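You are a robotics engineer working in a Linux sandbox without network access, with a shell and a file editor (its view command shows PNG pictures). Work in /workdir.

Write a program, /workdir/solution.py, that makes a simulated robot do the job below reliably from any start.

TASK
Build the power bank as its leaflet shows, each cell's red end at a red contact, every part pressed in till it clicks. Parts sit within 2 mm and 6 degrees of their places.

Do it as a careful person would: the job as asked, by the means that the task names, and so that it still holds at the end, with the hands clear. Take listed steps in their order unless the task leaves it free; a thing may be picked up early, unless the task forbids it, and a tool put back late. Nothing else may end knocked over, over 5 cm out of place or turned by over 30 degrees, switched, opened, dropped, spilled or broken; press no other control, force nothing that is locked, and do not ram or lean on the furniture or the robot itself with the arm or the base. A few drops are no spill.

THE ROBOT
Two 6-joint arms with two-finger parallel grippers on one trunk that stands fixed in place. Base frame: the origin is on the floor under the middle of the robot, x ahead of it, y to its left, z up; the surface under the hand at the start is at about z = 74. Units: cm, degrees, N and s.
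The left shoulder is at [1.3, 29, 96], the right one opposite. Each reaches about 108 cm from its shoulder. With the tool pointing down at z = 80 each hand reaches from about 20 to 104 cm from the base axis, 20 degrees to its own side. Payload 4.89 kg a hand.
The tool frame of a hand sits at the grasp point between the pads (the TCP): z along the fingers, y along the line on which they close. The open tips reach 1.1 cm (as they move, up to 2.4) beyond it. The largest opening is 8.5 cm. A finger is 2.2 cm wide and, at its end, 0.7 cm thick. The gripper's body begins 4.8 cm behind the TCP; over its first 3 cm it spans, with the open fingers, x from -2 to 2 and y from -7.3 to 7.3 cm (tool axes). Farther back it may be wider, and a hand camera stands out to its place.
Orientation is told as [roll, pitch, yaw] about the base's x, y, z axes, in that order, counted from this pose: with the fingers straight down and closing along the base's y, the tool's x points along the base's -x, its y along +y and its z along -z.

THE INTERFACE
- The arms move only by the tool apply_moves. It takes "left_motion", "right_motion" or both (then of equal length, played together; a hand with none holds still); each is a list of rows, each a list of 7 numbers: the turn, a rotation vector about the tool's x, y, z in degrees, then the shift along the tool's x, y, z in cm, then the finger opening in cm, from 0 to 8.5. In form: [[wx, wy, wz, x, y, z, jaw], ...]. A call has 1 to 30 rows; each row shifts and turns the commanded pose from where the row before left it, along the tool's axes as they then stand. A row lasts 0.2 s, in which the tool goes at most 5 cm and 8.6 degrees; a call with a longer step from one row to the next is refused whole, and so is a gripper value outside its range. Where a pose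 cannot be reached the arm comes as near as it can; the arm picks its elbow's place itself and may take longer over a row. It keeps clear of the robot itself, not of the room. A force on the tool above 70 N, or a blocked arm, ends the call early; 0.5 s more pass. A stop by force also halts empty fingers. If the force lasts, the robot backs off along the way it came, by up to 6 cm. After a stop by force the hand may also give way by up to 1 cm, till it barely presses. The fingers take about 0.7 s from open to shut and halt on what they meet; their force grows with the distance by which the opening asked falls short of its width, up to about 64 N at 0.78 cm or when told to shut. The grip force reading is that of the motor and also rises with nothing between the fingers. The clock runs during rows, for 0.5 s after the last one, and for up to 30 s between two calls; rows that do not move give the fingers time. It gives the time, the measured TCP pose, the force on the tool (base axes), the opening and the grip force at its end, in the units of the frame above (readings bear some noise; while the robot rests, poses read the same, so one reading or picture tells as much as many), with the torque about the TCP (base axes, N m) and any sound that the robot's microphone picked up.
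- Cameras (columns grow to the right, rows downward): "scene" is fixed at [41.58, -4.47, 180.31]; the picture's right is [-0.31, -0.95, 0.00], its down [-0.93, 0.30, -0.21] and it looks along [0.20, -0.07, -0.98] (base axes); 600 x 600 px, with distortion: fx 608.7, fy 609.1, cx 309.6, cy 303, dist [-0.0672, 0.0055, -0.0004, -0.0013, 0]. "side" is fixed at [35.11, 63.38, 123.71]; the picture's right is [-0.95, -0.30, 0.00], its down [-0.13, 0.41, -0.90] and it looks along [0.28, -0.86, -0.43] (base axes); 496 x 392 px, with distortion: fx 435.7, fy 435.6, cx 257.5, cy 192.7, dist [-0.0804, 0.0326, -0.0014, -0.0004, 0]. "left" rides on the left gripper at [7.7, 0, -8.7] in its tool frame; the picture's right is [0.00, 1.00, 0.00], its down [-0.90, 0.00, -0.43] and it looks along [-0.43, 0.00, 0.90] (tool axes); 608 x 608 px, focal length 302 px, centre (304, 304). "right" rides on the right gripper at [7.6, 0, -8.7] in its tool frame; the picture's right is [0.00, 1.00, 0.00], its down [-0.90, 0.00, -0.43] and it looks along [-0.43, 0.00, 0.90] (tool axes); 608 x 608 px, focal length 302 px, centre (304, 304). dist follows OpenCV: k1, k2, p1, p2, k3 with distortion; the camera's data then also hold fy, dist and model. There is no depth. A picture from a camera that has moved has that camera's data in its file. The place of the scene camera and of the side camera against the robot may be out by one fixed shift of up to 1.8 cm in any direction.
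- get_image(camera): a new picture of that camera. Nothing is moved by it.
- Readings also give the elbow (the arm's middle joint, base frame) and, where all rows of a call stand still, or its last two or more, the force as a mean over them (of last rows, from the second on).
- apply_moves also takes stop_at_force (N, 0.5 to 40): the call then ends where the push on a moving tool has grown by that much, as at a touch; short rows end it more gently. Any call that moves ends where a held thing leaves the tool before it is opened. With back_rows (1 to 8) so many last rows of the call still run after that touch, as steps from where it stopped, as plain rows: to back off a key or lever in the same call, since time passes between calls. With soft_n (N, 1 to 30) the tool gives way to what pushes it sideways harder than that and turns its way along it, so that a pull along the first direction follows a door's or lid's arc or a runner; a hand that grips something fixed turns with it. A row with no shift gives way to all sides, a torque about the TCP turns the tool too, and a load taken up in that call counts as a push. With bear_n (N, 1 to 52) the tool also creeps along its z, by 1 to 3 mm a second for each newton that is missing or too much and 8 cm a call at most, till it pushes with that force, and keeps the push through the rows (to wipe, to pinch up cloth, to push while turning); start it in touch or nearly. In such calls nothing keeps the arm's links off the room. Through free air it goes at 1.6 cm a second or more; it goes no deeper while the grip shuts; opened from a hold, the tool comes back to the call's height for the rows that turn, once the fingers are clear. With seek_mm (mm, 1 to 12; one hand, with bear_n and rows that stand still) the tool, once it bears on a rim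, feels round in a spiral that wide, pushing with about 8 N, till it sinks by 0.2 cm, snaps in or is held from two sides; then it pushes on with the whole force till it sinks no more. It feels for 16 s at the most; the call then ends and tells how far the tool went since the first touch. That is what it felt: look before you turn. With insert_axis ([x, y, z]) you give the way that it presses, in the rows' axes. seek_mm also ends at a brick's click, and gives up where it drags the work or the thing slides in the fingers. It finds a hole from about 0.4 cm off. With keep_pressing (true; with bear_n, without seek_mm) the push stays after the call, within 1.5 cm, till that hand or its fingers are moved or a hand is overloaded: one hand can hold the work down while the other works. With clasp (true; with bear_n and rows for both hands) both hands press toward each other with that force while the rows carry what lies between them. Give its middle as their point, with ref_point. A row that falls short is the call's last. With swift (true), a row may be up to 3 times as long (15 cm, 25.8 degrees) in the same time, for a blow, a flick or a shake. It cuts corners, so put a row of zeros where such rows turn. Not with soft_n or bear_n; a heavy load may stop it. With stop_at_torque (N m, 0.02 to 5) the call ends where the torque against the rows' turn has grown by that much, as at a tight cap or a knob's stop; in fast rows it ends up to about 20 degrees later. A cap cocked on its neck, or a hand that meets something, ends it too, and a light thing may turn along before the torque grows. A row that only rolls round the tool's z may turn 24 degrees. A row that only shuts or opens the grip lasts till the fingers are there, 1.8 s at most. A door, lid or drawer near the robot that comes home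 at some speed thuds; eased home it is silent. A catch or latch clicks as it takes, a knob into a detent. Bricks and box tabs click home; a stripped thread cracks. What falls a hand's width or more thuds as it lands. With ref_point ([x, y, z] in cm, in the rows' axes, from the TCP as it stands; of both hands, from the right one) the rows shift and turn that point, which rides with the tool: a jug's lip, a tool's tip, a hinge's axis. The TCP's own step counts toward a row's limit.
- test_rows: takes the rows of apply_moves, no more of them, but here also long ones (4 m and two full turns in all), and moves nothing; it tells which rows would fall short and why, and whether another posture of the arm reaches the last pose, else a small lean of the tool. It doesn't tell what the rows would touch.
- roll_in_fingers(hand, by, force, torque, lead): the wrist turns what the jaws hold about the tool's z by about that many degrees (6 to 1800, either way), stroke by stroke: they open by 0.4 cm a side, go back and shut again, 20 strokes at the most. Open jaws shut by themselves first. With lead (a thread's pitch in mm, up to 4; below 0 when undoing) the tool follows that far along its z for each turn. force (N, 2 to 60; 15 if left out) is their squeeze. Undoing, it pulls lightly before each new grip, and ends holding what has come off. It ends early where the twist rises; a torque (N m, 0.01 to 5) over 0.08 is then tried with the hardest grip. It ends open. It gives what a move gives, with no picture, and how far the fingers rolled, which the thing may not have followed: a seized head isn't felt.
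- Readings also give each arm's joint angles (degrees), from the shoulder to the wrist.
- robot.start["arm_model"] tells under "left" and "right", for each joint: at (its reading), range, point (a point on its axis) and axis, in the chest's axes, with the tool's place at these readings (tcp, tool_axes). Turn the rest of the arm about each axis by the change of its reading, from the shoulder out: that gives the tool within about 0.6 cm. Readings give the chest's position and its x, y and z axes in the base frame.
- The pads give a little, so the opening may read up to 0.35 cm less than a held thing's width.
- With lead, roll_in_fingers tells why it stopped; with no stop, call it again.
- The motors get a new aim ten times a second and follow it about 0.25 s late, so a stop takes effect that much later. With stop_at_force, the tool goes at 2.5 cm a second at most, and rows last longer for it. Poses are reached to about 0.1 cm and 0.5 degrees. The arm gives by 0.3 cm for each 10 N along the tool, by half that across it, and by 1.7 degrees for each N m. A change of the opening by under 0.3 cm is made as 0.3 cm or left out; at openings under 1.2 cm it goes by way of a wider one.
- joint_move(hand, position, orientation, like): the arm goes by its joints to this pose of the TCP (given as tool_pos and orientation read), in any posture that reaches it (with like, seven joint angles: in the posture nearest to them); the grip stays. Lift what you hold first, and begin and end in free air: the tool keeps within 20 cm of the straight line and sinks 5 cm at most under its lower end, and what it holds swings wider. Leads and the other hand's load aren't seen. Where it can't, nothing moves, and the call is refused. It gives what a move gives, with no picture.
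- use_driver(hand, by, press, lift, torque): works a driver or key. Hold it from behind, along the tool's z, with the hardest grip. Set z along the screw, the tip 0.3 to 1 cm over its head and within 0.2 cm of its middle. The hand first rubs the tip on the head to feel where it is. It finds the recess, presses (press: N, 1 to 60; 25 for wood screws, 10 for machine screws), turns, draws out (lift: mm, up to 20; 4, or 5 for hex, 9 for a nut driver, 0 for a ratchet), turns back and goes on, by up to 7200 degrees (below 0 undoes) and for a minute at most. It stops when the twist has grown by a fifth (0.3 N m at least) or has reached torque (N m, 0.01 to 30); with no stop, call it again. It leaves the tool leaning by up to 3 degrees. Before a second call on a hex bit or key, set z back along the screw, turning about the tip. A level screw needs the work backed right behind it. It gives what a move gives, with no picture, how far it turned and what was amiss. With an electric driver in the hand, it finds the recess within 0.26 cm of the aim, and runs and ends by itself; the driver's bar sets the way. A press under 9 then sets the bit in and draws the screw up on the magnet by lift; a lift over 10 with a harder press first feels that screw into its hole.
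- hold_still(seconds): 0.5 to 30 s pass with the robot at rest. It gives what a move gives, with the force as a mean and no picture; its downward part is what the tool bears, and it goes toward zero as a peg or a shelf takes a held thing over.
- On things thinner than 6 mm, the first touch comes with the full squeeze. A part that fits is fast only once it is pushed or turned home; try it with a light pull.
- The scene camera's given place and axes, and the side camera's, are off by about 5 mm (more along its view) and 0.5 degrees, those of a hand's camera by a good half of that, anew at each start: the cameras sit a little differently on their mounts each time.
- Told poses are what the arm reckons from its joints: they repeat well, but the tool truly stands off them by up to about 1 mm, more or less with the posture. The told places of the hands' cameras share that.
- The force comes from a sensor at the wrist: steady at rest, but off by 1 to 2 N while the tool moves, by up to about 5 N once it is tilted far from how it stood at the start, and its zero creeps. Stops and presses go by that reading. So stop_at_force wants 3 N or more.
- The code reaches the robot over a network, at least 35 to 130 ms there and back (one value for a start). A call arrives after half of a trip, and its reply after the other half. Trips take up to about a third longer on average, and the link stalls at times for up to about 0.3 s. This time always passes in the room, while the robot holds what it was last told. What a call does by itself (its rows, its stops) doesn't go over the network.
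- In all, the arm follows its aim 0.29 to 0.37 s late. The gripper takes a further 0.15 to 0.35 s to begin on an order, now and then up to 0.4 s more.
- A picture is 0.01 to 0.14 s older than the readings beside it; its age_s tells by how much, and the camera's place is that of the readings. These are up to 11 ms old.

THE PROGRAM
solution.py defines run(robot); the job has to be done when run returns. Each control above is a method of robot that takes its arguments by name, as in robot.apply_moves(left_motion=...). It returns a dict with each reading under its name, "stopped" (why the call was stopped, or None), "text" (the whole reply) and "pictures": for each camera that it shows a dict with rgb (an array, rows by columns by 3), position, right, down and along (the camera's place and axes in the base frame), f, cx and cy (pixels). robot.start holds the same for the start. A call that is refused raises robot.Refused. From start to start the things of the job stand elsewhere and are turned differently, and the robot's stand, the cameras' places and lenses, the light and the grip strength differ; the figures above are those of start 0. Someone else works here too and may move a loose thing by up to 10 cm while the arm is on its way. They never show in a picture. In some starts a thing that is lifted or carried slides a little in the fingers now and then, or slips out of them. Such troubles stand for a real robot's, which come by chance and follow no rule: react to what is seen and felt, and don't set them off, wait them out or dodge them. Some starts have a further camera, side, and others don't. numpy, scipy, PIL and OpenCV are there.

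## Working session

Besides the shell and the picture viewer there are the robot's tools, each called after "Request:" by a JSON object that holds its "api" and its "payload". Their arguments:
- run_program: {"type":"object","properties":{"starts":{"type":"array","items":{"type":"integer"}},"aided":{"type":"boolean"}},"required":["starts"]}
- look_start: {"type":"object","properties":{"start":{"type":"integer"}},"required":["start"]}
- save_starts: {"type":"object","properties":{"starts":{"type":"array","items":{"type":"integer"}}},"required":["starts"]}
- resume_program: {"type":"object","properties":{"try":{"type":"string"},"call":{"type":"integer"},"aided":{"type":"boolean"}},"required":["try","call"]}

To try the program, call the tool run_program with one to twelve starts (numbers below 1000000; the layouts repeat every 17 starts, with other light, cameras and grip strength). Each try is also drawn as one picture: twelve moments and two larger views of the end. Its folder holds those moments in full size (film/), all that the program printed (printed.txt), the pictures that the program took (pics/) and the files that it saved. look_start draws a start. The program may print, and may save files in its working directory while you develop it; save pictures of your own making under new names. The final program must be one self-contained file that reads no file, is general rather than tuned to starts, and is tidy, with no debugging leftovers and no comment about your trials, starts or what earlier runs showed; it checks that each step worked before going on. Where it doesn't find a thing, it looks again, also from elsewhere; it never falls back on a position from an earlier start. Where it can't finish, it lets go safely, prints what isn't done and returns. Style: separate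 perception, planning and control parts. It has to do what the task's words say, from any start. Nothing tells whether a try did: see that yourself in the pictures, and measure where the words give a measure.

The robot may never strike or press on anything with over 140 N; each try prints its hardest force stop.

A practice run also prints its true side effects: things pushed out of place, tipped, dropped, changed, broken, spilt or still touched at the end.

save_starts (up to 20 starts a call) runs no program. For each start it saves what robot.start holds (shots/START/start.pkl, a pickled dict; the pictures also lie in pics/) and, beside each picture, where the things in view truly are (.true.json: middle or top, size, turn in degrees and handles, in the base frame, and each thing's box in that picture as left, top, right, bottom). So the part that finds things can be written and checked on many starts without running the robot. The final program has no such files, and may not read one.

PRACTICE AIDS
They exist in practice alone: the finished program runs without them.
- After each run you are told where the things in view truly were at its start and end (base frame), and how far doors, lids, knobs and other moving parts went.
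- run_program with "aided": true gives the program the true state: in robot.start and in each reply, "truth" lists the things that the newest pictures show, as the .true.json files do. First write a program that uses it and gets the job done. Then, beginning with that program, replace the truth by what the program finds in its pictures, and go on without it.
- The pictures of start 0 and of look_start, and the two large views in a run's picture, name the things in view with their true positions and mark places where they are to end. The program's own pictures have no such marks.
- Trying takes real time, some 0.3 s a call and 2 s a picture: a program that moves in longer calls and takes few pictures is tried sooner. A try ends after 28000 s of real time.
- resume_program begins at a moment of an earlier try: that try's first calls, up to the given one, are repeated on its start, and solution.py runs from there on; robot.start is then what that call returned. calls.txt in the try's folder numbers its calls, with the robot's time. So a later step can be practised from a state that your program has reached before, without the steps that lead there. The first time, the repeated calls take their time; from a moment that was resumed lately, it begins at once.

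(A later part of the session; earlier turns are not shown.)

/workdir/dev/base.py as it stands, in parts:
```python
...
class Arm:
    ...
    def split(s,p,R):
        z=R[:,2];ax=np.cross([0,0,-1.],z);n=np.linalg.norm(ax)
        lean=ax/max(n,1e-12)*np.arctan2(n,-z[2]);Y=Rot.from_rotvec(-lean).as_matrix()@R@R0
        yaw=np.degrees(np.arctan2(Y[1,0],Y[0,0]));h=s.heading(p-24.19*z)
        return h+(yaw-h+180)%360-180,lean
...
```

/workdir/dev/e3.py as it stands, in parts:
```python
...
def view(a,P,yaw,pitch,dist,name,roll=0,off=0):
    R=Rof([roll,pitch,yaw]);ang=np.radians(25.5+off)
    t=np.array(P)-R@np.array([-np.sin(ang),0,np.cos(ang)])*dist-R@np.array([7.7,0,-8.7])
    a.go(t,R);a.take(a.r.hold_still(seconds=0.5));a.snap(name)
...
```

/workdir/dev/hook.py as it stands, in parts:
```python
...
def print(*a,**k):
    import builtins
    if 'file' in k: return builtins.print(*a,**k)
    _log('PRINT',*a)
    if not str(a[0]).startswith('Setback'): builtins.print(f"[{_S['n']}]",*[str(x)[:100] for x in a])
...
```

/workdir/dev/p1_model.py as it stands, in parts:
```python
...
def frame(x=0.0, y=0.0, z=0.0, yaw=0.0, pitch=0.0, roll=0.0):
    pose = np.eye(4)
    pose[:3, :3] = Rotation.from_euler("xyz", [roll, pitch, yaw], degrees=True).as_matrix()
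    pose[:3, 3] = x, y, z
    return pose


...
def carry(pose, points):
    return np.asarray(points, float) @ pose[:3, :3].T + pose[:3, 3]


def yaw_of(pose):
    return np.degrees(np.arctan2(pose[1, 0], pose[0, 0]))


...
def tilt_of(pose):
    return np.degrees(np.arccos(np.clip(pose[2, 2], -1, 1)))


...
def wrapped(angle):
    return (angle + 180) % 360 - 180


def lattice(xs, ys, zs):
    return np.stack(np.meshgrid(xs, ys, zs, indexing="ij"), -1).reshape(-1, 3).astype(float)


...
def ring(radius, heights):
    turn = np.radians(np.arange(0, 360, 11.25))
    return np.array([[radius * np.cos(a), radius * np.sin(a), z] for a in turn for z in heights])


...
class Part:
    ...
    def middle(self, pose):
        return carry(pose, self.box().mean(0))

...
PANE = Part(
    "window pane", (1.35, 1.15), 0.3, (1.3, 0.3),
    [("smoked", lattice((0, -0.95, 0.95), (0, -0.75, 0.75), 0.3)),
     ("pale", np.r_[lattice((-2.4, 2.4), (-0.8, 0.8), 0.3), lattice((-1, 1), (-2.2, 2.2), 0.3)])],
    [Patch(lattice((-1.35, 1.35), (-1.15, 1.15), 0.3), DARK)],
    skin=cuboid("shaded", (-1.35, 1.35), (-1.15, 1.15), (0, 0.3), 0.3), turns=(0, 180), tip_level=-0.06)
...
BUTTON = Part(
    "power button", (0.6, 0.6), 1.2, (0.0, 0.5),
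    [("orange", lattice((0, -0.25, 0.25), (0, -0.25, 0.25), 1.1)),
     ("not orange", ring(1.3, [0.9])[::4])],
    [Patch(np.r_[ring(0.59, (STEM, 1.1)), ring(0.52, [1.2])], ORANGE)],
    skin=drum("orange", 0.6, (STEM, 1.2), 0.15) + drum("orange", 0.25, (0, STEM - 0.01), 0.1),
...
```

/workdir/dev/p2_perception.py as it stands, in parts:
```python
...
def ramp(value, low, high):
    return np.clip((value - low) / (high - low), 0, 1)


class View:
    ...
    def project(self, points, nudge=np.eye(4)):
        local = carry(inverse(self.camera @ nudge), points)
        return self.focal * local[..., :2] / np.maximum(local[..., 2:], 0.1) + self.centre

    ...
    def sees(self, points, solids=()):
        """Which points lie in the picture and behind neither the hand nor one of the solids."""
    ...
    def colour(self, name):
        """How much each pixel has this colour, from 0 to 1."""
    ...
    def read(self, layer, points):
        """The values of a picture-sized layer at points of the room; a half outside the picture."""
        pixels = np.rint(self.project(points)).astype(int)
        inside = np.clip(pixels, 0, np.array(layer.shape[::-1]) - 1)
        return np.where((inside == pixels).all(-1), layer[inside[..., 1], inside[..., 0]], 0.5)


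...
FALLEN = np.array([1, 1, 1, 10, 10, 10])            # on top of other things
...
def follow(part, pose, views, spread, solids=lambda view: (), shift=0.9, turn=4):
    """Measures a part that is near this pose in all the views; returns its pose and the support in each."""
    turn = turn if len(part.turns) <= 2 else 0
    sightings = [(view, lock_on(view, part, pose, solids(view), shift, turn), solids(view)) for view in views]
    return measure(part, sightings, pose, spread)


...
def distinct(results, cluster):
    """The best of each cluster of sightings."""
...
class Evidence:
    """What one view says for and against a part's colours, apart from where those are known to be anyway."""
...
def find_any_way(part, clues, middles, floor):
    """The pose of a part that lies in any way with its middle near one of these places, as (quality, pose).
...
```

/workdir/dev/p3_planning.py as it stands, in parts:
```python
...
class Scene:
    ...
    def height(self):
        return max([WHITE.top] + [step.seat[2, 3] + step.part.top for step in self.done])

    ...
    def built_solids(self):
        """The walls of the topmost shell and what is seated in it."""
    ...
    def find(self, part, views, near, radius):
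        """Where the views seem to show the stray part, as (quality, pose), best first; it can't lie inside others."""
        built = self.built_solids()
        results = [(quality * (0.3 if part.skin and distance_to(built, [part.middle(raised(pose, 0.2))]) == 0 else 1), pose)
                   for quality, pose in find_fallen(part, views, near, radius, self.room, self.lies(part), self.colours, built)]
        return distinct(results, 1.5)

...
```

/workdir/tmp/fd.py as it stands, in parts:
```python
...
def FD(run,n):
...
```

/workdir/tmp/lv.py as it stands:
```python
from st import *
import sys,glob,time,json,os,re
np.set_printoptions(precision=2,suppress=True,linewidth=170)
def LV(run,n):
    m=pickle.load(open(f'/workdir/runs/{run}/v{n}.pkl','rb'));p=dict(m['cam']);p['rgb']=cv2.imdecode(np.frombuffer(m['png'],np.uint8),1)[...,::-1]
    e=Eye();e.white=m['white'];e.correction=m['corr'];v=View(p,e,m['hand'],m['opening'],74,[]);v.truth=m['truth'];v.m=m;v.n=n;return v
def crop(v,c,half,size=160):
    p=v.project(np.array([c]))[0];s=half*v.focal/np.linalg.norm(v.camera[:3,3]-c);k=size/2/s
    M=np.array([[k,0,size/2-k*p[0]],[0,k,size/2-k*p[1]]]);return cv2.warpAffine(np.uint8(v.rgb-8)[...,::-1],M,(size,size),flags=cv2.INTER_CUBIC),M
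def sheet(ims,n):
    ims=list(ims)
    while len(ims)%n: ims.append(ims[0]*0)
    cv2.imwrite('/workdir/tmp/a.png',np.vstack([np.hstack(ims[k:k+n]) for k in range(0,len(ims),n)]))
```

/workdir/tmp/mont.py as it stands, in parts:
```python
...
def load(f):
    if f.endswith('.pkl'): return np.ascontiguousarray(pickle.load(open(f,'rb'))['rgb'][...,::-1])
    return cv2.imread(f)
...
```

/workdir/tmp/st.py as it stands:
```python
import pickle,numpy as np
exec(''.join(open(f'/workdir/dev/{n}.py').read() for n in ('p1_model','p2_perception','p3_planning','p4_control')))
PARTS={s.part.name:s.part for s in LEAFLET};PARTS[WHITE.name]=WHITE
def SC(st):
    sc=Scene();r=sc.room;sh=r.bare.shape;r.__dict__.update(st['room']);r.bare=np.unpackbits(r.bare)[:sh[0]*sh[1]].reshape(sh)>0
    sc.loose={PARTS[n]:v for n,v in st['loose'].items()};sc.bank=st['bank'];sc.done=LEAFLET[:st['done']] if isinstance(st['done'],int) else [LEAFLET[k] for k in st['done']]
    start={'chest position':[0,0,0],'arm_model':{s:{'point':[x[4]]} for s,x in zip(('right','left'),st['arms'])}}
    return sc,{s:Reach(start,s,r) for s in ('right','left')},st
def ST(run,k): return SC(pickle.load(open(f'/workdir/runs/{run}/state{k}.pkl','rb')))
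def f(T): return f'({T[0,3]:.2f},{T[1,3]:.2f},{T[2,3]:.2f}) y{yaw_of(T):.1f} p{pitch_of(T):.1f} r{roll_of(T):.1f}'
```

```bash
cd /workdir/tmp && cat fd.py tf.py tp.py && cat > sv.py <<'E'
"""sv.py RUN:N[,N] ... : crops of the views of a find around the true place of the part"""
from lv import *
NM={'white bottom shell':'white bottom','grey middle shell':'grey middle','cell':'lithium','torch module':'torch','control board':'control','fuse':'fuse','display':'charge','top cover':'top cover','window pane':'pane','power button':'button'}
ims=[];half=float(os.environ.get('H',3));size=int(os.environ.get('S',250))
for a in sys.argv[1:]:
    R,ns=a.split(':')
    for n in ns.split(','):
        fs=sorted(int(re.findall(r'find(\d+)',x)[-1]) for x in glob.glob(f'../runs/{R}/find*.pkl'));n=min(fs,key=lambda k:abs(k-int(n)))
        d=pickle.load(open(f'../runs/{R}/find{n}.pkl','rb'));vs=[LV(R,k) for k in d['views']]
        c=[t for v in vs for t in v.truth if NM[d['part']] in t['name']]
        t=min(c,key=lambda t:np.linalg.norm(np.array(t['centre'])-d['near'])) if c else dict(centre=d['near'],tilt=None,yaw=None)
        print(R,n,d['part'],np.round(t['centre'],2),t['tilt'],t['yaw'])
        ims+=[crop(v,np.array(t['centre']),half,size)[0] for v in vs]+[np.zeros((size,size,3),np.uint8)]*(3-len(vs))
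sheet(ims,6)
E
python3 sv.py 033_start38:450 033_start40:745,1250 033_start42:695,1310,1375
```

```text
from lv import *
def FD(run,n):
    f=pickle.load(open(f'/workdir/runs/{run}/find{n}.pkl','rb'));st=f['state'];sc=Scene();r=sc.room;sh=r.bare.shape;r.__dict__.update(st['room']);r.bare=np.unpackbits(r.bare)[:sh[0]*sh[1]].reshape(sh)>0
    P={s.part.name:s.part for s in LEAFLET};P[WHITE.name]=WHITE
    sc.loose={P[k]:v for k,v in st['loose'].items()};sc.bank=st['bank'];sc.done=[LEAFLET[k] for k in st['done']];sc.stray=f['stray']
    f['scene']=sc;f['part']=P[f['part']];f['views']=[LV(run,k) for k in f['views']]
    key={'white bottom shell':'white bottom','grey middle shell':'grey middle','cell':'lithium','torch module':'torch','control board':'control','fuse':'fuse','display':'charge','top cover':'top cover','window pane':'pane','power button':'button'}[f['part'].name]
    c=[t for v in f['views'] for t in v.truth or [] if key in t['name']]
    f['truth']=min(c,key=lambda t:np.linalg.norm(np.subtract(t['centre'],f['near'])[:2])) if c else None
    return f
def draw(v,part,pose,c,half,size=200):
    im,M=crop(v,np.array(c),half,size)
    for p in part.patches:
        px=v.project(carry(pose,p.points))@M[:,:2].T+M[:,2];cv2.polylines(im,[cv2.convexHull(np.int32(px))],True,(255,255,0),1)
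    return im
"""tf.py run:n,n ... offline re-run of Scene.find"""
from fd import *
def one(run,n):
    f=FD(run,n);t=f['truth'];t0=time.time();part=f['part']
    r=f['scene'].find(part,f['views'],np.array(f['near']),f['radius'])
    print(run[4:],n,part.name[:7],f"r{f['radius']}",f"true t{t['tilt']} {t['centre']}" if t else None,f'{time.time()-t0:.0f}s',' | '.join(f"{q:.2f} t{tilt_of(p):.0f} e{np.round(part.middle(p)-t['centre'],1) if t else ''}" for q,p in r[:2]),flush=True);return f,r
if __name__=='__main__':
    for a in sys.argv[1:]:
        run,ns=a.split(':')
        for n in ns.split(','): one(run if '_' in run else '030_start'+run,int(n))
from fd import *
def show(run,n,k=4):
    fd=FD(run,n);sc=fd['scene'];part=fd['part'];pose=fd['res'][0][1];sc.stray=pose
    loc=inverse(sc.bank)@pose;print(run,n,part.name,'head',np.round(carry(loc,part.skin.core if part.skin else (0,0,0)),2),'z-axis',np.round(loc[:3,2],2),'x-axis',np.round(loc[:3,0],2))
    rel=sc.relief();t=time.time()
    P=pinches(part,pose,rel,lambda h,o:0)
    for p in P[:k]:
        h=inverse(sc.bank)@p.hand;print('   ',f'c{p.cost:.1f} w{p.width:.2f} o{p.opening:.2f} lean{p.lean} lee{rel.leeway(p.hand,p.opening,p.width):.2f}',f(h@frame(z=-fingertip(p.width))))
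    return fd,P
if __name__=='__main__':
    for a in sys.argv[1:]:
        run,ns=a.split(':')
        for n in ns.split(','): show(run if '_' in run else '030_start'+run,int(n))
033_start38 450 fuse [ 77.8 -18.6  74.7] 90 -9.0
033_start40 744 fuse [ 79.6 -25.1  74.2] 90 -152.0
033_start40 1244 window pane [ 36.9 -21.7  78.7] 0 -92.0
033_start42 696 fuse [ 44.6 -15.4  77.2] 0 -89.0
033_start42 1308 power button [ 55.1 -10.7  74.8] 56 54.0
033_start42 1373 power button [ 48.5 -16.8  79.2] 180 97.0
```

View /workdir/tmp/a.png

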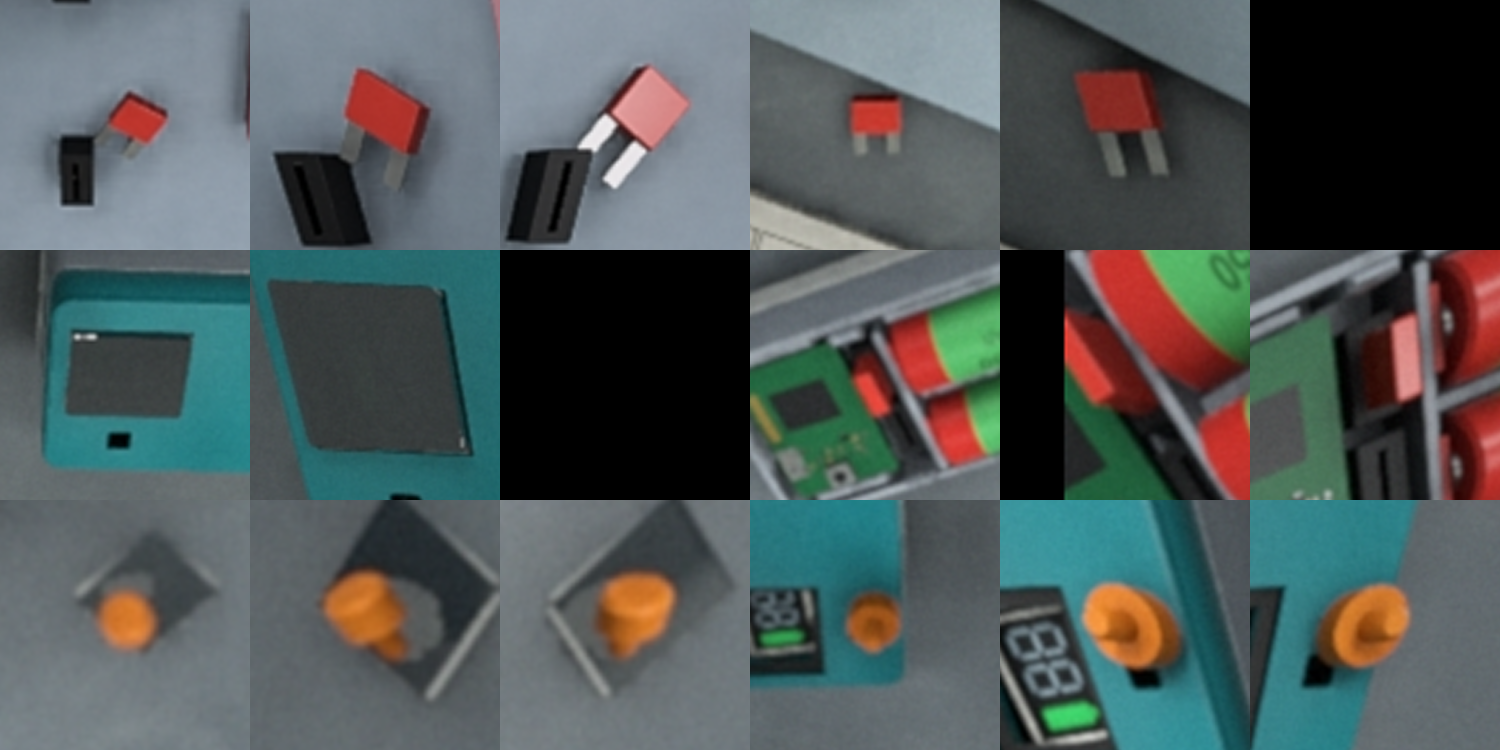

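```bash
cd /workdir/tmp && python3 -c "
from lv import *
R='033_start42'
ims=[]
for n in (684,686,688,690,692,694,696,700,702,725,727,730,732):
    try: v=LV(R,n)
    except: continue
    c=[t for t in v.truth if 'fuse' in t['name']];print(n,[(t['centre'],t['tilt']) for t in c])
    ims.append(cv2.resize(np.uint8(v.rgb-8)[...,::-1],(500,500)))
sheet(ims[:3],3)
"; grep -E "FIND fuse" ../runs/033_start42/log.txt | sed -n '11,24p' | cut -c1-220
```

```text
686 [([44.6, -15.4, 77.2], 0), ([48.1, -9.7, 74.8], 180)]
688 [([44.6, -15.4, 77.2], 0), ([48.1, -9.7, 74.8], 180)]
690 [([44.6, -15.4, 77.2], 0), ([48.1, -9.7, 74.8], 180)]
692 [([44.6, -15.4, 77.2], 0), ([48.1, -9.7, 74.8], 180)]
694 [([44.6, -15.4, 77.2], 0), ([48.1, -9.7, 74.8], 180)]
696 [([44.6, -15.4, 77.2], 0), ([48.1, -9.7, 74.8], 180)]
700 [([44.6, -15.4, 77.2], 0), ([48.1, -9.7, 74.8], 180)]
702 [([44.6, -15.4, 77.2], 0), ([48.1, -9.7, 74.8], 180)]
730 [([44.6, -15.4, 77.2], 0), ([48.1, -9.7, 74.8], 180)]
[628]    FIND fuse [624, 626, 628] 2s 0.57 [ 46.8 -15.6  78.4] t145 err [ 0.25 -0.29  0.59] -8.5 tilt 40
[648]    FIND fuse [644, 646, 648] 5s 1.28 [55.4 -9.6 74.2] t80 err [-0.09 -0.03 -0.  ] 2.8 tilt 90
[654]    FIND fuse [650, 652, 654] 2s 1.32 [55.4 -9.6 74.1] t82 err [-0.11 -0.03 -0.09] 3.4 tilt 90
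[690]    FIND fuse [686, 688, 690] 5s 0.13 [ 47.1 -14.6  77.5] t117 err [2.45 0.77 0.29] 47.7 tilt 0
[696]    FIND fuse [692, 694, 696] 2s 0.25 [ 46.8 -14.6  77.4] t84 err [2.23 0.79 0.2 ] -41.3 tilt 0
[708]    FIND fuse [704, 706, 708] 5s 0.13 [ 46.6 -14.7  77.6] t76 err [2.   0.7  0.39] -21.8 tilt 0
[714]    FIND fuse [710, 712, 714] 2s 0.18 [ 46.6 -14.7  77.6] t79 err [1.96 0.73 0.35] -25.7 tilt 0
[742]    FIND fuse [738, 740, 742] 5s 0.12 [ 43.5 -14.4  77.5] t64 err [-1.07  0.98  0.3 ] -80.7 tilt 0
[748]    FIND fuse [744, 746, 748] 2s 0.15 [ 45.9 -14.6  77.7] t63 err [1.31 0.77 0.54] -63.6 tilt 0
[754]    FIND fuse [750, 752, 754] 5s 
[760]    FIND fuse [756, 758, 760] 5s 
[766]    FIND fuse [762, 764, 766] 5s 
[770]    FIND fuse [768, 770] 3s 
[774]    FIND fuse [772, 774] 3s 
```

View /workdir/tmp/a.png

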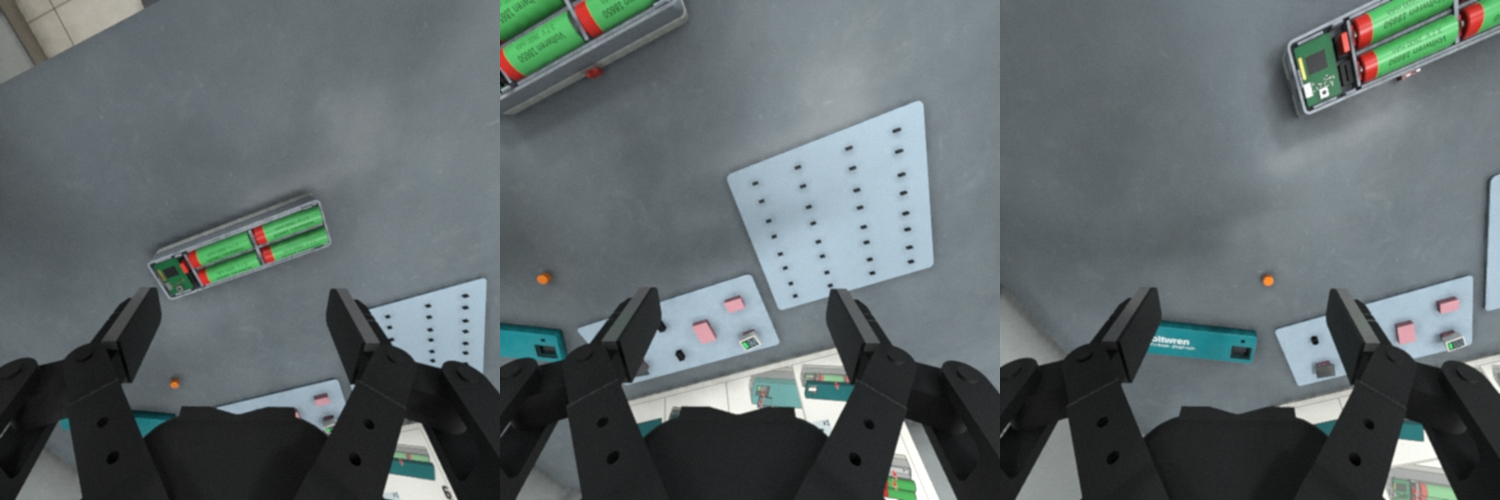

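```bash
cd /workdir/tmp && H=3.5 S=230 python3 sv.py 033_start38:952,1016,1066 033_start42:1117,1175,1252; python3 tf.py 033_start38:952 033_start40:1238,1244
```

```text
033_start38 952 window pane [ 61.6 -27.1  74.1] 0 -91.0
033_start38 1014 window pane [ 61.6 -27.1  74.1] 0 -91.0
033_start38 1066 window pane [ 61.6 -31.4  74.1] 0 -91.0
033_start42 1116 window pane [54.  -4.2 74.1] 0 -91.0
033_start42 1174 window pane [ 55.  -10.   74.1] 0 0.0
033_start42 1253 window pane [ 55.1 -10.   74.1] 0 90.0
start38 952 window  r12 true t0 [61.6, -27.1, 74.1] 10s 0.72 t30 e[0.3 0.1 0.5] | 0.72 t31 e[-5.1 -3.   0.6]
start40 1238 window  r12 true t0 [36.9, -21.7, 78.7] 7s 0.71 t42 e[ 1.3 -2.7 -3.4] | 0.53 t46 e[ 4.2  2.5 -1.2]
start40 1244 window  r2 true t0 [36.9, -21.7, 78.7] 4s 0.72 t49 e[ 0.1 -2.3 -3.1]
```

View /workdir/tmp/a.png

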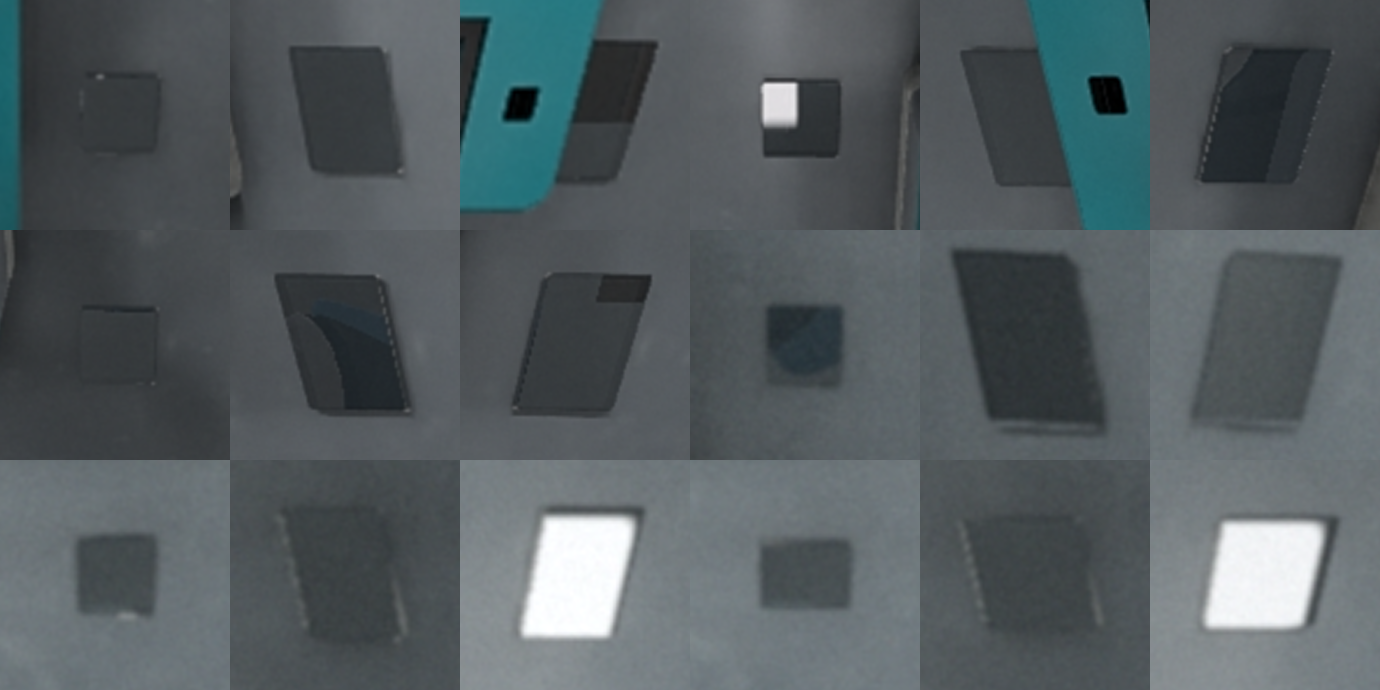

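```bash
cd /workdir/tmp && cat > idx.py <<'E'
from lv import *
NM={'white bottom shell':'white bottom','grey middle shell':'grey middle','cell':'lithium','torch module':'torch','control board':'control','fuse':'fuse','display':'charge','top cover':'top cover','window pane':'pane','power button':'button'}
out=[]
for fn in sorted(glob.glob('../runs/*/find*.pkl')):
    R=fn.split('/')[2];n=int(re.findall(r'find(\d+)',fn)[0]);d=pickle.load(open(fn,'rb'))
    try: tr=[t for k in d['views'] for t in pickle.load(open(f'../runs/{R}/v{k}.pkl','rb'))['truth'] or [] if NM[d['part']] in t['name']]
    except Exception as e: continue
    if not tr or 'stray' not in d: continue
    t=min(tr,key=lambda t:np.linalg.norm(np.subtract(t['centre'],d['near'])[:2]))
    out.append((d['part'],R,n,d['radius'],tuple(t['centre']),t['tilt'],float(np.linalg.norm(np.subtract(t['centre'],d['near'])[:2]))))
out.sort();pickle.dump(out,open('idx.pkl','wb'))
from collections import Counter
print(Counter(o[0] for o in out))
for P in ('window pane','power button'):
    print(P,[(k[0][1:3]+k[0][9:],k[1][2],k[2],v) for k,v in Counter((o[1],o[4],o[5]) for o in out if o[0]==P).items()])
E
python3 idx.py
```

```text
Counter({'power button': 373, 'cell': 299, 'fuse': 277, 'control board': 150, 'window pane': 93, 'top cover': 68, 'display': 52, 'grey middle shell': 44, 'white bottom shell': 36, 'torch module': 28})
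window pane [('2214', 75.4, 0, 2), ('3029', 74.1, 0, 22), ('3030', 74.1, 0, 6), ('3133', 74.1, 0, 2), ('3338', 74.1, 0, 6), ('3338', 74.1, 0, 4), ('3340', 74.1, 0, 2), ('3340', 78.7, 0, 20), ('3341', 74.1, 0, 2), ('3341', 74.1, 0, 2), ('3341', 74.1, 0, 2), ('3342', 74.1, 0, 2), ('3342', 74.1, 0, 2), ('3342', 74.1, 0, 14), ('3342', 74.1, 0, 2), ('3342', 74.1, 0, 2), ('3342', 74.1, 0, 1)]
power button [('3027', 74.6, 0, 2), ('3027', 74.6, 90, 2), ('3027', 79.2, 120, 2), ('3027', 74.6, 180, 2), ('3027', 74.6, 90, 6), ('3027', 74.6, 180, 6), ('3027', 74.6, 90, 4), ('3027', 74.6, 180, 2), ('3027', 74.6, 90, 4), ('3027', 74.6, 180, 3), ('3027', 74.6, 90, 2), ('3027', 74.6, 180, 12), ('3027', 74.6, 90, 2), ('3027', 74.6, 180, 8), ('3027', 74.6, 90, 4), ('3027', 74.6, 180, 2), ('3027', 74.6, 180, 2), ('3027', 74.6, 90, 4), ('3027', 74.6, 90, 2), ('3027', 74.6, 180, 10), ('3027', 74.6, 180, 4), ('3027', 74.6, 90, 4), ('3027', 74.6, 90, 4), ('3027', 74.6, 90, 2), ('3027', 74.6, 90, 2), ('3027', 74.6, 90, 2), ('3027', 74.6, 90, 2), ('3027', 74.6, 180, 2), ('3027', 74.6, 90, 2), ('3027', 74.6, 90, 4), ('3032', 74.6, 90, 10), ('3032', 74.6, 180, 2), ('3032', 74.6, 90, 2), ('3032', 74.6, 180, 12), ('3032', 74.6, 90, 8), ('3032', 74.6, 180, 2), ('3032', 74.6, 90, 4), ('3032', 74.6, 180, 14), ('3032', 74.6, 90, 6), ('3032', 74.6, 180, 2), ('3032', 74.6, 90, 6), ('3032', 74.6, 180, 4), ('3032', 74.6, 90, 4), ('3032', 74.6, 180, 4), ('3032', 74.5, 56, 2), ('3032', 74.6, 180, 2), ('3032', 74.6, 90, 2), ('3032', 74.6, 180, 2), ('3032', 74.6, 90, 8), ('3032', 74.6, 180, 4), ('3032', 74.6, 90, 2), ('3032', 74.6, 90, 4), ('3032', 74.6, 90, 2), ('3032', 74.6, 180, 2), ('3032', 74.6, 180, 2), ('3032', 74.6, 90, 2), ('3032', 74.6, 180, 2), ('3133', 78.7, 0, 2), ('3133', 74.6, 90, 2), ('3133', 74.6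, 90, 2), ('3133', 74.6, 90, 8), ('3133', 74.6, 90, 16), ('3133', 74.6, 90, 10), ('3133', 74.6, 90, 18), ('3133', 74.6, 90, 6), ('3133', 74.6, 90, 4), ('3133', 74.6, 90, 4), ('3133', 74.6, 90, 2), ('3133', 74.6, 90, 8), ('3133', 74.6, 90, 6), ('3133', 74.6, 90, 6), ('3133', 74.6, 90, 6), ('3133', 74.6, 90, 2), ('3133', 74.6, 90, 4), ('3133', 74.6, 90, 2), ('3133', 74.6, 90, 2), ('3133', 74.6, 90, 2), ('3338', 74.6, 180, 2), ('3338', 74.6, 73, 2), ('3338', 74.6, 0, 2), ('3338', 74.6, 0, 2), ('3338', 74.6, 180, 3), ('3338', 74.6, 90, 2), ('3340', 74.6, 0, 2), ('3341', 74.6, 90, 3), ('3341', 74.6, 90, 2), ('3341', 74.6, 90, 2), ('3341', 78.7, 0, 2), ('3342', 74.6, 180, 2), ('3342', 74.8, 56, 2), ('3342', 79.2, 180, 2), ('3342', 79.2, 180, 2), ('3342', 79.2, 180, 2), ('3342', 79.2, 180, 2)]
```

```bash
cd /workdir/tmp && cat > tpane.py <<'E'
from fd import *
def spot_oblong(part, views, near, radius, level, solids):
    grain = 0.1
    ticks = grain * np.arange(-round((radius + 2) / grain), round((radius + 2) / grain) + 1)
    plane, size = lattice(ticks + near[0], ticks + near[1], level + part.top), (len(ticks),) * 2
    shine = np.dstack([np.where(view.sees(plane, solids), map_coordinates(view.colour("shine"), view.project(plane).T[::-1], order=1),
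                                np.nan).reshape(size) for view in views])
    shine, found = cv2.GaussianBlur(shine, (5, 5), 0.9), []
    for yaw in range(0, 180, 5):
        turned = cv2.warpAffine(shine, cv2.getRotationMatrix2D((len(ticks) // 2,) * 2, -yaw, 1), size, borderValue=[np.nan] * 3)
        slopes, sides = np.abs(np.gradient(turned, axis=(0, 1))), []
        for axis in (0, 1):
            edge = ramp(slopes[axis] - 1.5 * slopes[1 - axis], 0.004, 0.025)
            edge = np.nansum(edge, -1) / np.maximum(np.isfinite(edge).sum(-1), 2)
            edge = uniform_filter1d(edge, round(1.7 * part.half[1 - axis] / grain), 1 - axis)
            sides += [np.roll(edge, round(side * part.half[axis] / grain), axis) for side in (-1, 1)]
        score = np.prod(sides, 0) ** 0.25
        x, y = ticks[list(np.unravel_index(np.argmax(score), size))]
        found.append((score.max(), frame(*near[:2], level, yaw) @ frame(x, y)))
    return distinct(found, 1.5)
from scipy.ndimage import uniform_filter1d
if __name__=='__main__':
  seen=Counter()
  for o in pickle.load(open('idx.pkl','rb')):
    if o[0]!='window pane' or o[6]>o[3]+1: continue
    seen[o[1],o[4],o[3]]+=1
    if seen[o[1],o[4],o[3]]>2 and not(o[1][-2:]=='42' and o[2]>1160): continue
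    d=FD(o[1],o[2]);sc=d['scene'];t=d['truth'];t0=time.time()
    r=distinct([x for lv in (0,0.3,1.3,sc.height()) for x in spot_oblong(PANE,d['views'],d['near'],d['radius'],74+lv,sc.built_solids())],1.5)
    print(o[1][1:3]+o[1][9:],o[2],o[3],f'{time.time()-t0:.0f}s',' | '.join(f"{q:.2f} {np.round(PANE.middle(p)-t['centre'],1)} {wrapped(2*(yaw_of(p)-t['yaw']))/2:.0f}" for q,p in r[:2]))
E
python3 tpane.py
```

```text
2214 1837 12 3s 0.69 [-0.2 -0.1  0. ] -6 | 0.53 [-3.4 11.5 -1.2] -81
2214 1841 2 0s 0.92 [-0.1 -0.   0. ] -1 | 0.46 [-2.6 -2.1  3.3] 89
3029 600 12 4s nan [-15.7  -1.3   0.1] -89 | nan [-14.1   5.7   0.1] -84
3029 606 2 1s nan [-4.1  1.   0.1] -89 | nan [-3.4 -2.4  0.1] -79
3029 620 12 4s nan [-12.1   2.5   0.1] -89 | nan [-12.4  -4.1   0.1] -79
3029 626 2 1s nan [-4.2  1.3  0.1] -89 | nan [-4.2 -0.2  0.1] -84
3030 735 12 4s nan [-17.6  -5.8   0.1] -86 | nan [-17.8   1.    0.1] -76
3030 741 2 1s nan [-4.   1.2  0.1] -86 | nan [-4.2  3.6  0.1] -81
3030 752 12 5s nan [-13.4  -7.6   0.1] -86 | nan [-12.7  -5.7   0.1] -76
3030 758 2 1s nan [-4.   3.5  0.1] -86 | nan [-4.2  1.2  0.1] -76
3133 1047 12 5s nan [-16.5  -4.9   0.1] -83 | nan [-14.   -7.1   0.1] -78
3133 1053 2 1s nan [-3.9 -2.7  0.1] -83 | nan [-3.4 -0.7  0.1] -78
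3338 952 12 5s nan [-16.1   0.2   0.1] -89 | nan [-17.3   2.4   0.1] -84
3338 958 2 1s nan [-0.8 -2.6  0.1] -89 | nan [-3.7 -0.4  0.1] -84
3338 978 12 4s nan [-6.9 -5.3  0.1] -89 | nan [-5.6 -3.   0.1] -84
3338 1014 2 1s nan [-2.8  3.9  0.1] -89 | nan [0.3 3.1 0.1] -84
3338 1032 12 4s nan [-8.9  7.3  0.1] -89 | nan [-8.2 -2.5  0.1] -84
3338 1060 12 4s nan [-18.6  -4.7   0.1] -89 | nan [-18.2  -2.2   0.1] -84
3338 1066 2 0s nan [-3.9 -2.7  0.1] -89 | nan [-3.9  1.5  0.1] -84
3340 1211 12 4s nan [-17.1  -5.8   0.1] -86 | nan [-17.   -0.    0.1] -81
3340 1217 2 1s nan [-4.  -1.4  0.1] -86 | nan [-4.1  1.5  0.1] -76
3340 1238 12 4s 0.98 [0.1 0.1 0. ] 2 | 0.21 [ 2.2 -1.2  0. ] -33
3340 1265 12 4s 0.98 [ 0. -0.  0.] 2 | 0.40 [ 1.3 -2.4 -4.2] 87
3340 1271 2 1s nan [-3.  -3.9 -4.5] -88 | nan [-0.5 -5.  -4.5] -63
3340 1293 2 1s nan [-2.8 -3.8 -4.5] -88 | nan [-1.2 -3.8 -4.5] -58
3341 1016 12 5s nan [-17.2  -6.6   0.1] -90 | nan [-17.3  -3.3   0.1] -70
3341 1022 2 1s nan [-3.7 -1.1  0.1] -90 | nan [-4.1  2.   0.1] -85
3341 1040 12 5s nan [-16.6  12.3   0.1] -90 | nan [-14.   11.3   0.1] -85
3341 1046 2 1s nan [-3.9  2.7  0.1] -90 | nan [-3.1 -2.   0.1] -85
3341 1069 12 5s nan [-13.8  10.    0.1] -45 | nan [-8.9  8.5  0.1] -40
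3341 1075 2 1s nan [-3.8  3.1  0.1] -45 | nan [-3.5 -2.2  0.1] -40
3342 946 12 5s nan [-18.1  -6.9   0.1] 88 | nan [-17.5  -5.3   0.1] -82
3342 952 2 1s nan [-3.7  2.6  0.1] 88 | nan [-3.8 -2.2  0.1] -87
3342 970 12 5s nan [-6.3 -2.   0.1] 88 | nan [-6.   0.4  0.1] -82
3342 976 2 1s nan [-3.6  0.4  0.1] 88 | nan [-3.3  3.7  0.1] -87
3342 999 12 6s nan [-6.5 12.4  0.1] 0 | nan [-4.  -6.3  0.1] 15
3342 1005 2 1s nan [-4.3  2.   0.1] 0 | nan [-3.4  3.7  0.1] 5
3342 1028 12 5s nan [-6.3 11.6  0.1] -90 | nan [-8.3 11.6  0.1] -80
3342 1034 2 1s nan [-4.5  0.7  0.1] -90 | nan [-3.8 -2.2  0.1] -70
3342 1116 12 5s nan [-5.4  4.5  0.1] -89 | nan [ -5.3 -14.7   0.1] -79
3342 1122 2 1s nan [-3.9  3.4  0.1] -89 | nan [-3.3  1.   0.1] -84
3342 1174 12 5s nan [-6.5 12.6  0.1] 0 | nan [-3.3 -6.2  0.1] 15
3342 1198 12 6s nan [-19.7   2.5   0.1] 0 | nan [-19.2  -0.3   0.1] 10
3342 1204 2 1s nan [-4.1 -2.4  0.1] 0 | nan [-4.3  3.5  0.1] 5
3342 1222 12 5s nan [-6.3  8.2  0.1] 0 | nan [-7.6 11.5  0.1] 5
3342 1228 2 1s nan [-4.2  1.3  0.1] 0 | nan [-5.   3.1  0.1] 10
3342 1253 12 5s nan [-6.4 11.5  0.1] -90 | nan [-6.2 13.1  0.1] -85/workdir/tmp/tpane.py:17: RuntimeWarning: invalid value encountered in power
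  score = np.prod(sides, 0) ** 0.25
```

```bash
cd /workdir/tmp && sed -i 's/score = np.prod(sides, 0) \*\* 0.25/score = np.abs(np.prod(sides, 0)) ** 0.25/' tpane.py && python3 tpane.py 2>&1 | tr -s ' ' | awk '{printf "%s%s", $0, (NR%2?"   ||   ":"\n")}'
```

```text
2214 1837 12 4s 0.69 [-0.2 -0.1 0. ] -6 | 0.53 [-3.4 11.5 -1.2] -81   ||   2214 1841 2 0s 0.92 [-0.1 -0. 0. ] -1 | 0.46 [-2.6 -2.1 3.3] 89
3029 600 12 5s 0.93 [-0.1 0. 0.1] -4 | 0.55 [7.2 3.1 1.4] -89   ||   3029 606 2 1s 0.93 [-0.1 -0. 0.1] 1 | 0.45 [ 3.1 -0.5 4.6] -89
3029 620 12 5s 0.86 [-0.1 -0.2 0.1] 1 | 0.63 [7.2 3.2 1.4] -84   ||   3029 626 2 1s 0.92 [-0.2 0. 0.1] 1 | 0.44 [ 3. -0.6 4.6] 86
3030 735 12 4s 0.96 [ 0. -0. 0.1] -1 | 0.36 [-0.5 3.3 4.6] -1   ||   3030 741 2 1s 0.92 [0. 0.1 0.1] -1 | 0.42 [-3.1 -0.1 4.6] 89
3030 752 12 5s 0.93 [0. 0.1 0.1] -1 | 0.46 [12.2 5.9 1.4] -86   ||   3030 758 2 1s 0.92 [0. 0.1 0.1] -1 | 0.42 [-3. -0.2 4.6] 89
3133 1047 12 4s 0.93 [ 0. -0. 0.1] -3 | 0.37 [8.2 7.4 4.6] -88   ||   3133 1053 2 1s 0.82 [-0. 0.1 0.1] -3 | 0.44 [ 3.1 -0.9 4.6] 87
3338 952 12 4s 0.86 [-6.1 0. 4.6] 1 | 0.79 [0.2 0.1 0.1] 1   ||   3338 958 2 1s 0.84 [0.2 0.1 0.1] 1 | 0.44 [ 2.6 -0.2 4.6] -89
3338 978 12 4s 0.83 [0.2 0.1 0.1] 1 | 0.75 [-5.9 0. 4.6] 6   ||   3338 1014 2 1s 0.96 [ 0.2 -0. 0.1] 1 | 0.42 [-3. 0.4 4.6] -89
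3338 1032 12 4s 0.95 [-0. 0.1 0.1] 1 | 0.81 [-6. 4.1 4.6] 1   ||   3338 1060 12 5s 0.88 [-5.9 4.4 4.6] 1 | 0.83 [0.1 0.1 0.1] 1
3338 1066 2 1s 0.79 [ 0.1 -0.1 0.1] 1 | 0.43 [-3.1 -0.3 4.6] -89   ||   3340 1211 12 4s 0.98 [-0. 0.1 0.1] -1 | 0.79 [-16.9 5.8 4.6] 4
3340 1217 2 0s 0.97 [-0. -0. 0.1] -1 | 0.42 [ 3. -0.5 4.6] 89   ||   3340 1238 12 3s 0.98 [0.1 0.1 0. ] 2 | 0.21 [ 2.2 -1.2 0. ] -33
3340 1265 12 4s 0.98 [ 0. -0. 0.] 2 | 0.40 [ 1.3 -2.4 -4.2] 87   ||   3340 1271 2 1s 0.69 [-0.1 0.1 0. ] 7 | 0.36 [ 0.9 -2.8 -4.2] 72
3340 1293 2 1s 0.69 [-0.1 -0.1 0. ] 2 | 0.47 [ 1.1 -2.5 -4.5] 77   ||   3341 1016 12 4s 0.99 [-0. -0. 0.1] 0 | 0.34 [-17.3 -1.4 4.6] -90
3341 1022 2 0s 0.86 [-0.1 0.1 0.1] 0 | 0.42 [-3.2 -0.4 4.6] -90   ||   3341 1040 12 4s 0.91 [-0. 0. 0.1] 0 | 0.32 [-0.5 -3. 4.6] -5
3341 1046 2 1s 0.93 [-0.1 0. 0.1] 0 | 0.42 [3.1 0.4 4.6] -90   ||   3341 1069 12 4s 0.96 [ 0.1 -0. 0.1] 0 | 0.65 [-11.2 -8. 4.6] 45
3341 1075 2 1s 0.86 [-0. -0. 0.1] 0 | 0.36 [-1.7 -2.4 4.6] 0   ||   3342 946 12 4s 0.93 [ 0. -0. 0.1] -2 | 0.88 [-10.2 2.1 4.6] 3
3342 952 2 1s 0.97 [0. 0.1 0.1] -2 | 0.46 [-3. -0.2 4.6] 88   ||   3342 970 12 4s 0.94 [ 0. -0. 0.1] -2 | 0.50 [-10.4 -0.3 4.6] -2
3342 976 2 1s 0.94 [ 0. -0.1 0.1] -2 | 0.38 [0.3 3. 4.6] 3   ||   3342 999 12 4s 0.83 [0. 0. 0.1] 0 | 0.50 [-10.2 -7.3 4.6] -90
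3342 1005 2 1s 0.85 [0. 0.1 0.1] 0 | 0.37 [0.1 3.4 4.6] -90   ||   3342 1028 12 4s 0.78 [-0.1 0.1 0.1] -0 | 0.50 [-10.2 -7.2 4.6] -0
3342 1034 2 1s 0.82 [-0.1 0. 0.1] -0 | 0.32 [0.2 3.1 4.6] -0   ||   3342 1116 12 4s 0.95 [-0.1 -0.1 0.1] 1 | 0.47 [ -9.3 -13.1 4.6] 1
3342 1122 2 1s 0.79 [-0.1 0.2 0.1] 1 | 0.44 [ 3.1 -0.2 4.6] -89   ||   3342 1174 12 4s 0.82 [0.1 0. 0.1] 0 | 0.50 [-10.2 -7.3 4.6] -90
3342 1198 12 4s 0.89 [-0.1 0.1 0.1] -5 | 0.80 [-10.2 -7.2 4.6] -90   ||   3342 1204 2 1s 0.85 [-0.1 0. 0.1] 0 | 0.29 [ 2.6 -1.8 4.6] 0
3342 1222 12 4s 0.85 [0.1 0.1 0.1] 0 | 0.50 [-10.2 -9.8 4.6] -90   ||   3342 1228 2 0s 0.83 [-0. 0.1 0.1] 0 | 0.36 [0.1 3.3 4.6] -90
3342 1253 12 4s 0.79 [-0.1 0.1 0.1] 5 | 0.50 [-10.3 -7.2 4.6] -0   ||   
```

```bash
cd /workdir/tmp && cat > tbut.py <<'E'
from fd import *
seen=Counter();ims=[]
disc=np.concatenate([ring(r,[0])[::2] for r in (0.1,0.2,0.3,0.38)])
def stat(v,top):
    s=v.read(v.colour('shine'),disc+top);return np.std(s)
for o in pickle.load(open('idx.pkl','rb')):
    if o[0]!='power button' or o[6]>o[3] or o[3]!=2 or o[5] not in (0,180,56,73): continue
    seen[o[1],o[5]]+=1
    if seen[o[1],o[5]]>3: continue
    d=FD(o[1],o[2]);t=d['truth']
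    if not d['res']: continue
    p=d['res'][0][1];top=carry(p,(0,0,0.9))+[0,0,0.3]
    clues=[Evidence(v,BUTTON) for v in d['views']];q,r=find_any_way(BUTTON,clues,[carry(p,BUTTON.skin.core)],73.95)
    p2,sup=follow(BUTTON,r,d['views'],FALLEN,shift=0.4)
    print(o[1],o[2],'true',t['tilt'],f'est {tilt_of(p):.0f} raw {tilt_of(r):.0f} q{q:.2f} fit {tilt_of(p2):.0f}',np.round(sup,1),f'z{carry(p2,(0,0,.9))[2]:.2f}',np.round([100*stat(v,top) for v in d['views']]))
for fn in sorted(glob.glob('../runs/02[15]*/log.txt')+glob.glob('../runs/033*/log.txt')):
    R=fn.split('/')[2];out=[]
    for l in open(fn):
        m=re.search(r'fit power button \[(\d+)\] \(([^)]*)\).*tilt (\d+) inhand',l)
        if m:
            v=LV(R,int(m[1]));top=np.array(list(map(float,m[2].split(','))))+[0,0,1.2];out+=[f'{m[3]}:{100*stat(v,top):.0f}']
            if len(out)==1 or m[3]!='0': ims.append(crop(v,top-[0,0,.5],1.3,120)[0])
    print(R[4:],*out,end=' | ')
sheet(ims,12)
E
python3 tbut.py
```

```text
030_start27 713 true 0 est 172 raw 27 q0.67 fit 17 [0.8 0.9 0.9] z74.95 [2. 1. 1.]
030_start27 877 true 180 est 175 raw 176 q0.60 fit 177 [0.9 0.7 0.8] z74.39 [11. 17. 24.]
030_start27 936 true 180 est 178 raw 173 q0.59 fit 173 [0.9 0.8 0.8] z74.36 [11. 17. 22.]
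030_start27 996 true 180 est 179 raw 148 q0.62 fit 151 [0.9 0.9 0.8] z74.41 [11. 18. 23.]
030_start32 834 true 180 est 179 raw 170 q0.67 fit 171 [0.8 0.9 0.8] z74.39 [22. 17. 21.]
030_start32 893 true 180 est 172 raw 173 q0.66 fit 174 [0.8 0.9 0.8] z74.36 [24. 16. 23.]
030_start32 951 true 180 est 177 raw 176 q0.65 fit 178 [0.8 0.9 0.8] z74.38 [21. 17. 24.]
030_start32 1278 true 56 est 165 raw 59 q0.67 fit 54 [0.9 0.9 0.9] z74.76 [14.  9. 11.]
031_start33 1117 true 0 est 41 raw 39 q0.69 fit 40 [0.9 0.7 0.7] z79.05 [1. 0. 0.]
033_start38 1126 true 180 est 180 raw 171 q0.63 fit 175 [0.8 0.8 0.8] z74.32 [ 6. 27. 18.]
033_start38 1155 true 73 est 90 raw 81 q0.55 fit 82 [0.9 0.9 0.7] z74.59 [28. 14. 16.]
033_start38 1190 true 0 est 0 raw 27 q0.65 fit 18 [0.9 0.8 0.9] z74.95 [1. 1. 1.]
033_start38 1213 true 0 est 0 raw 26 q0.66 fit 17 [0.8 0.8 0.9] z74.95 [1. 1. 1.]
033_start38 1318 true 180 est 180 raw 154 q0.55 fit 161 [0.9 0.8 0.8] z74.40 [12. 18. 30.]
033_start40 1469 true 0 est 0 raw 24 q0.67 fit 14 [0.9 0.9 0.8] z74.94 [1. 1. 1.]
033_start41 1247 true 0 est 0 raw 40 q0.73 fit 35 [0.9 0.7 0.8] z79.06 [1. 1. 1.]
033_start42 1288 true 180 est 180 raw 176 q0.57 fit 175 [0.7 0.6 0.8] z74.31 [10. 27. 15.]
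033_start42 1314 true 56 est 0 raw 38 q0.65 fit 51 [0.9 0.9 0.9] z74.96 [ 4.  7. 10.]
033_start42 1373 true 180 est 0 raw 36 q0.64 fit 36 [0.9 0.7 0.8] z79.09 [11. 22. 21.]
033_start42 1433 true 180 est 0 raw 35 q0.65 fit 35 [0.9 0.7 0.8] z79.08 [13. 22. 20.]
start1 | start11 | start15 | start2 | start6 | start7 | start8 | start9 | start17 0:5 | start18 0:6 | start19 2:4 | start20 1:4 | start21 1:3 | start22 1:4 | start23 0:5 | start24 0:4 | start37 | start38 0:6 0:6 0:3 | start39 | start40 0:4 | start41 1:12 | start42 56:20 180:11 180:10 180:11 180:10 | 
```

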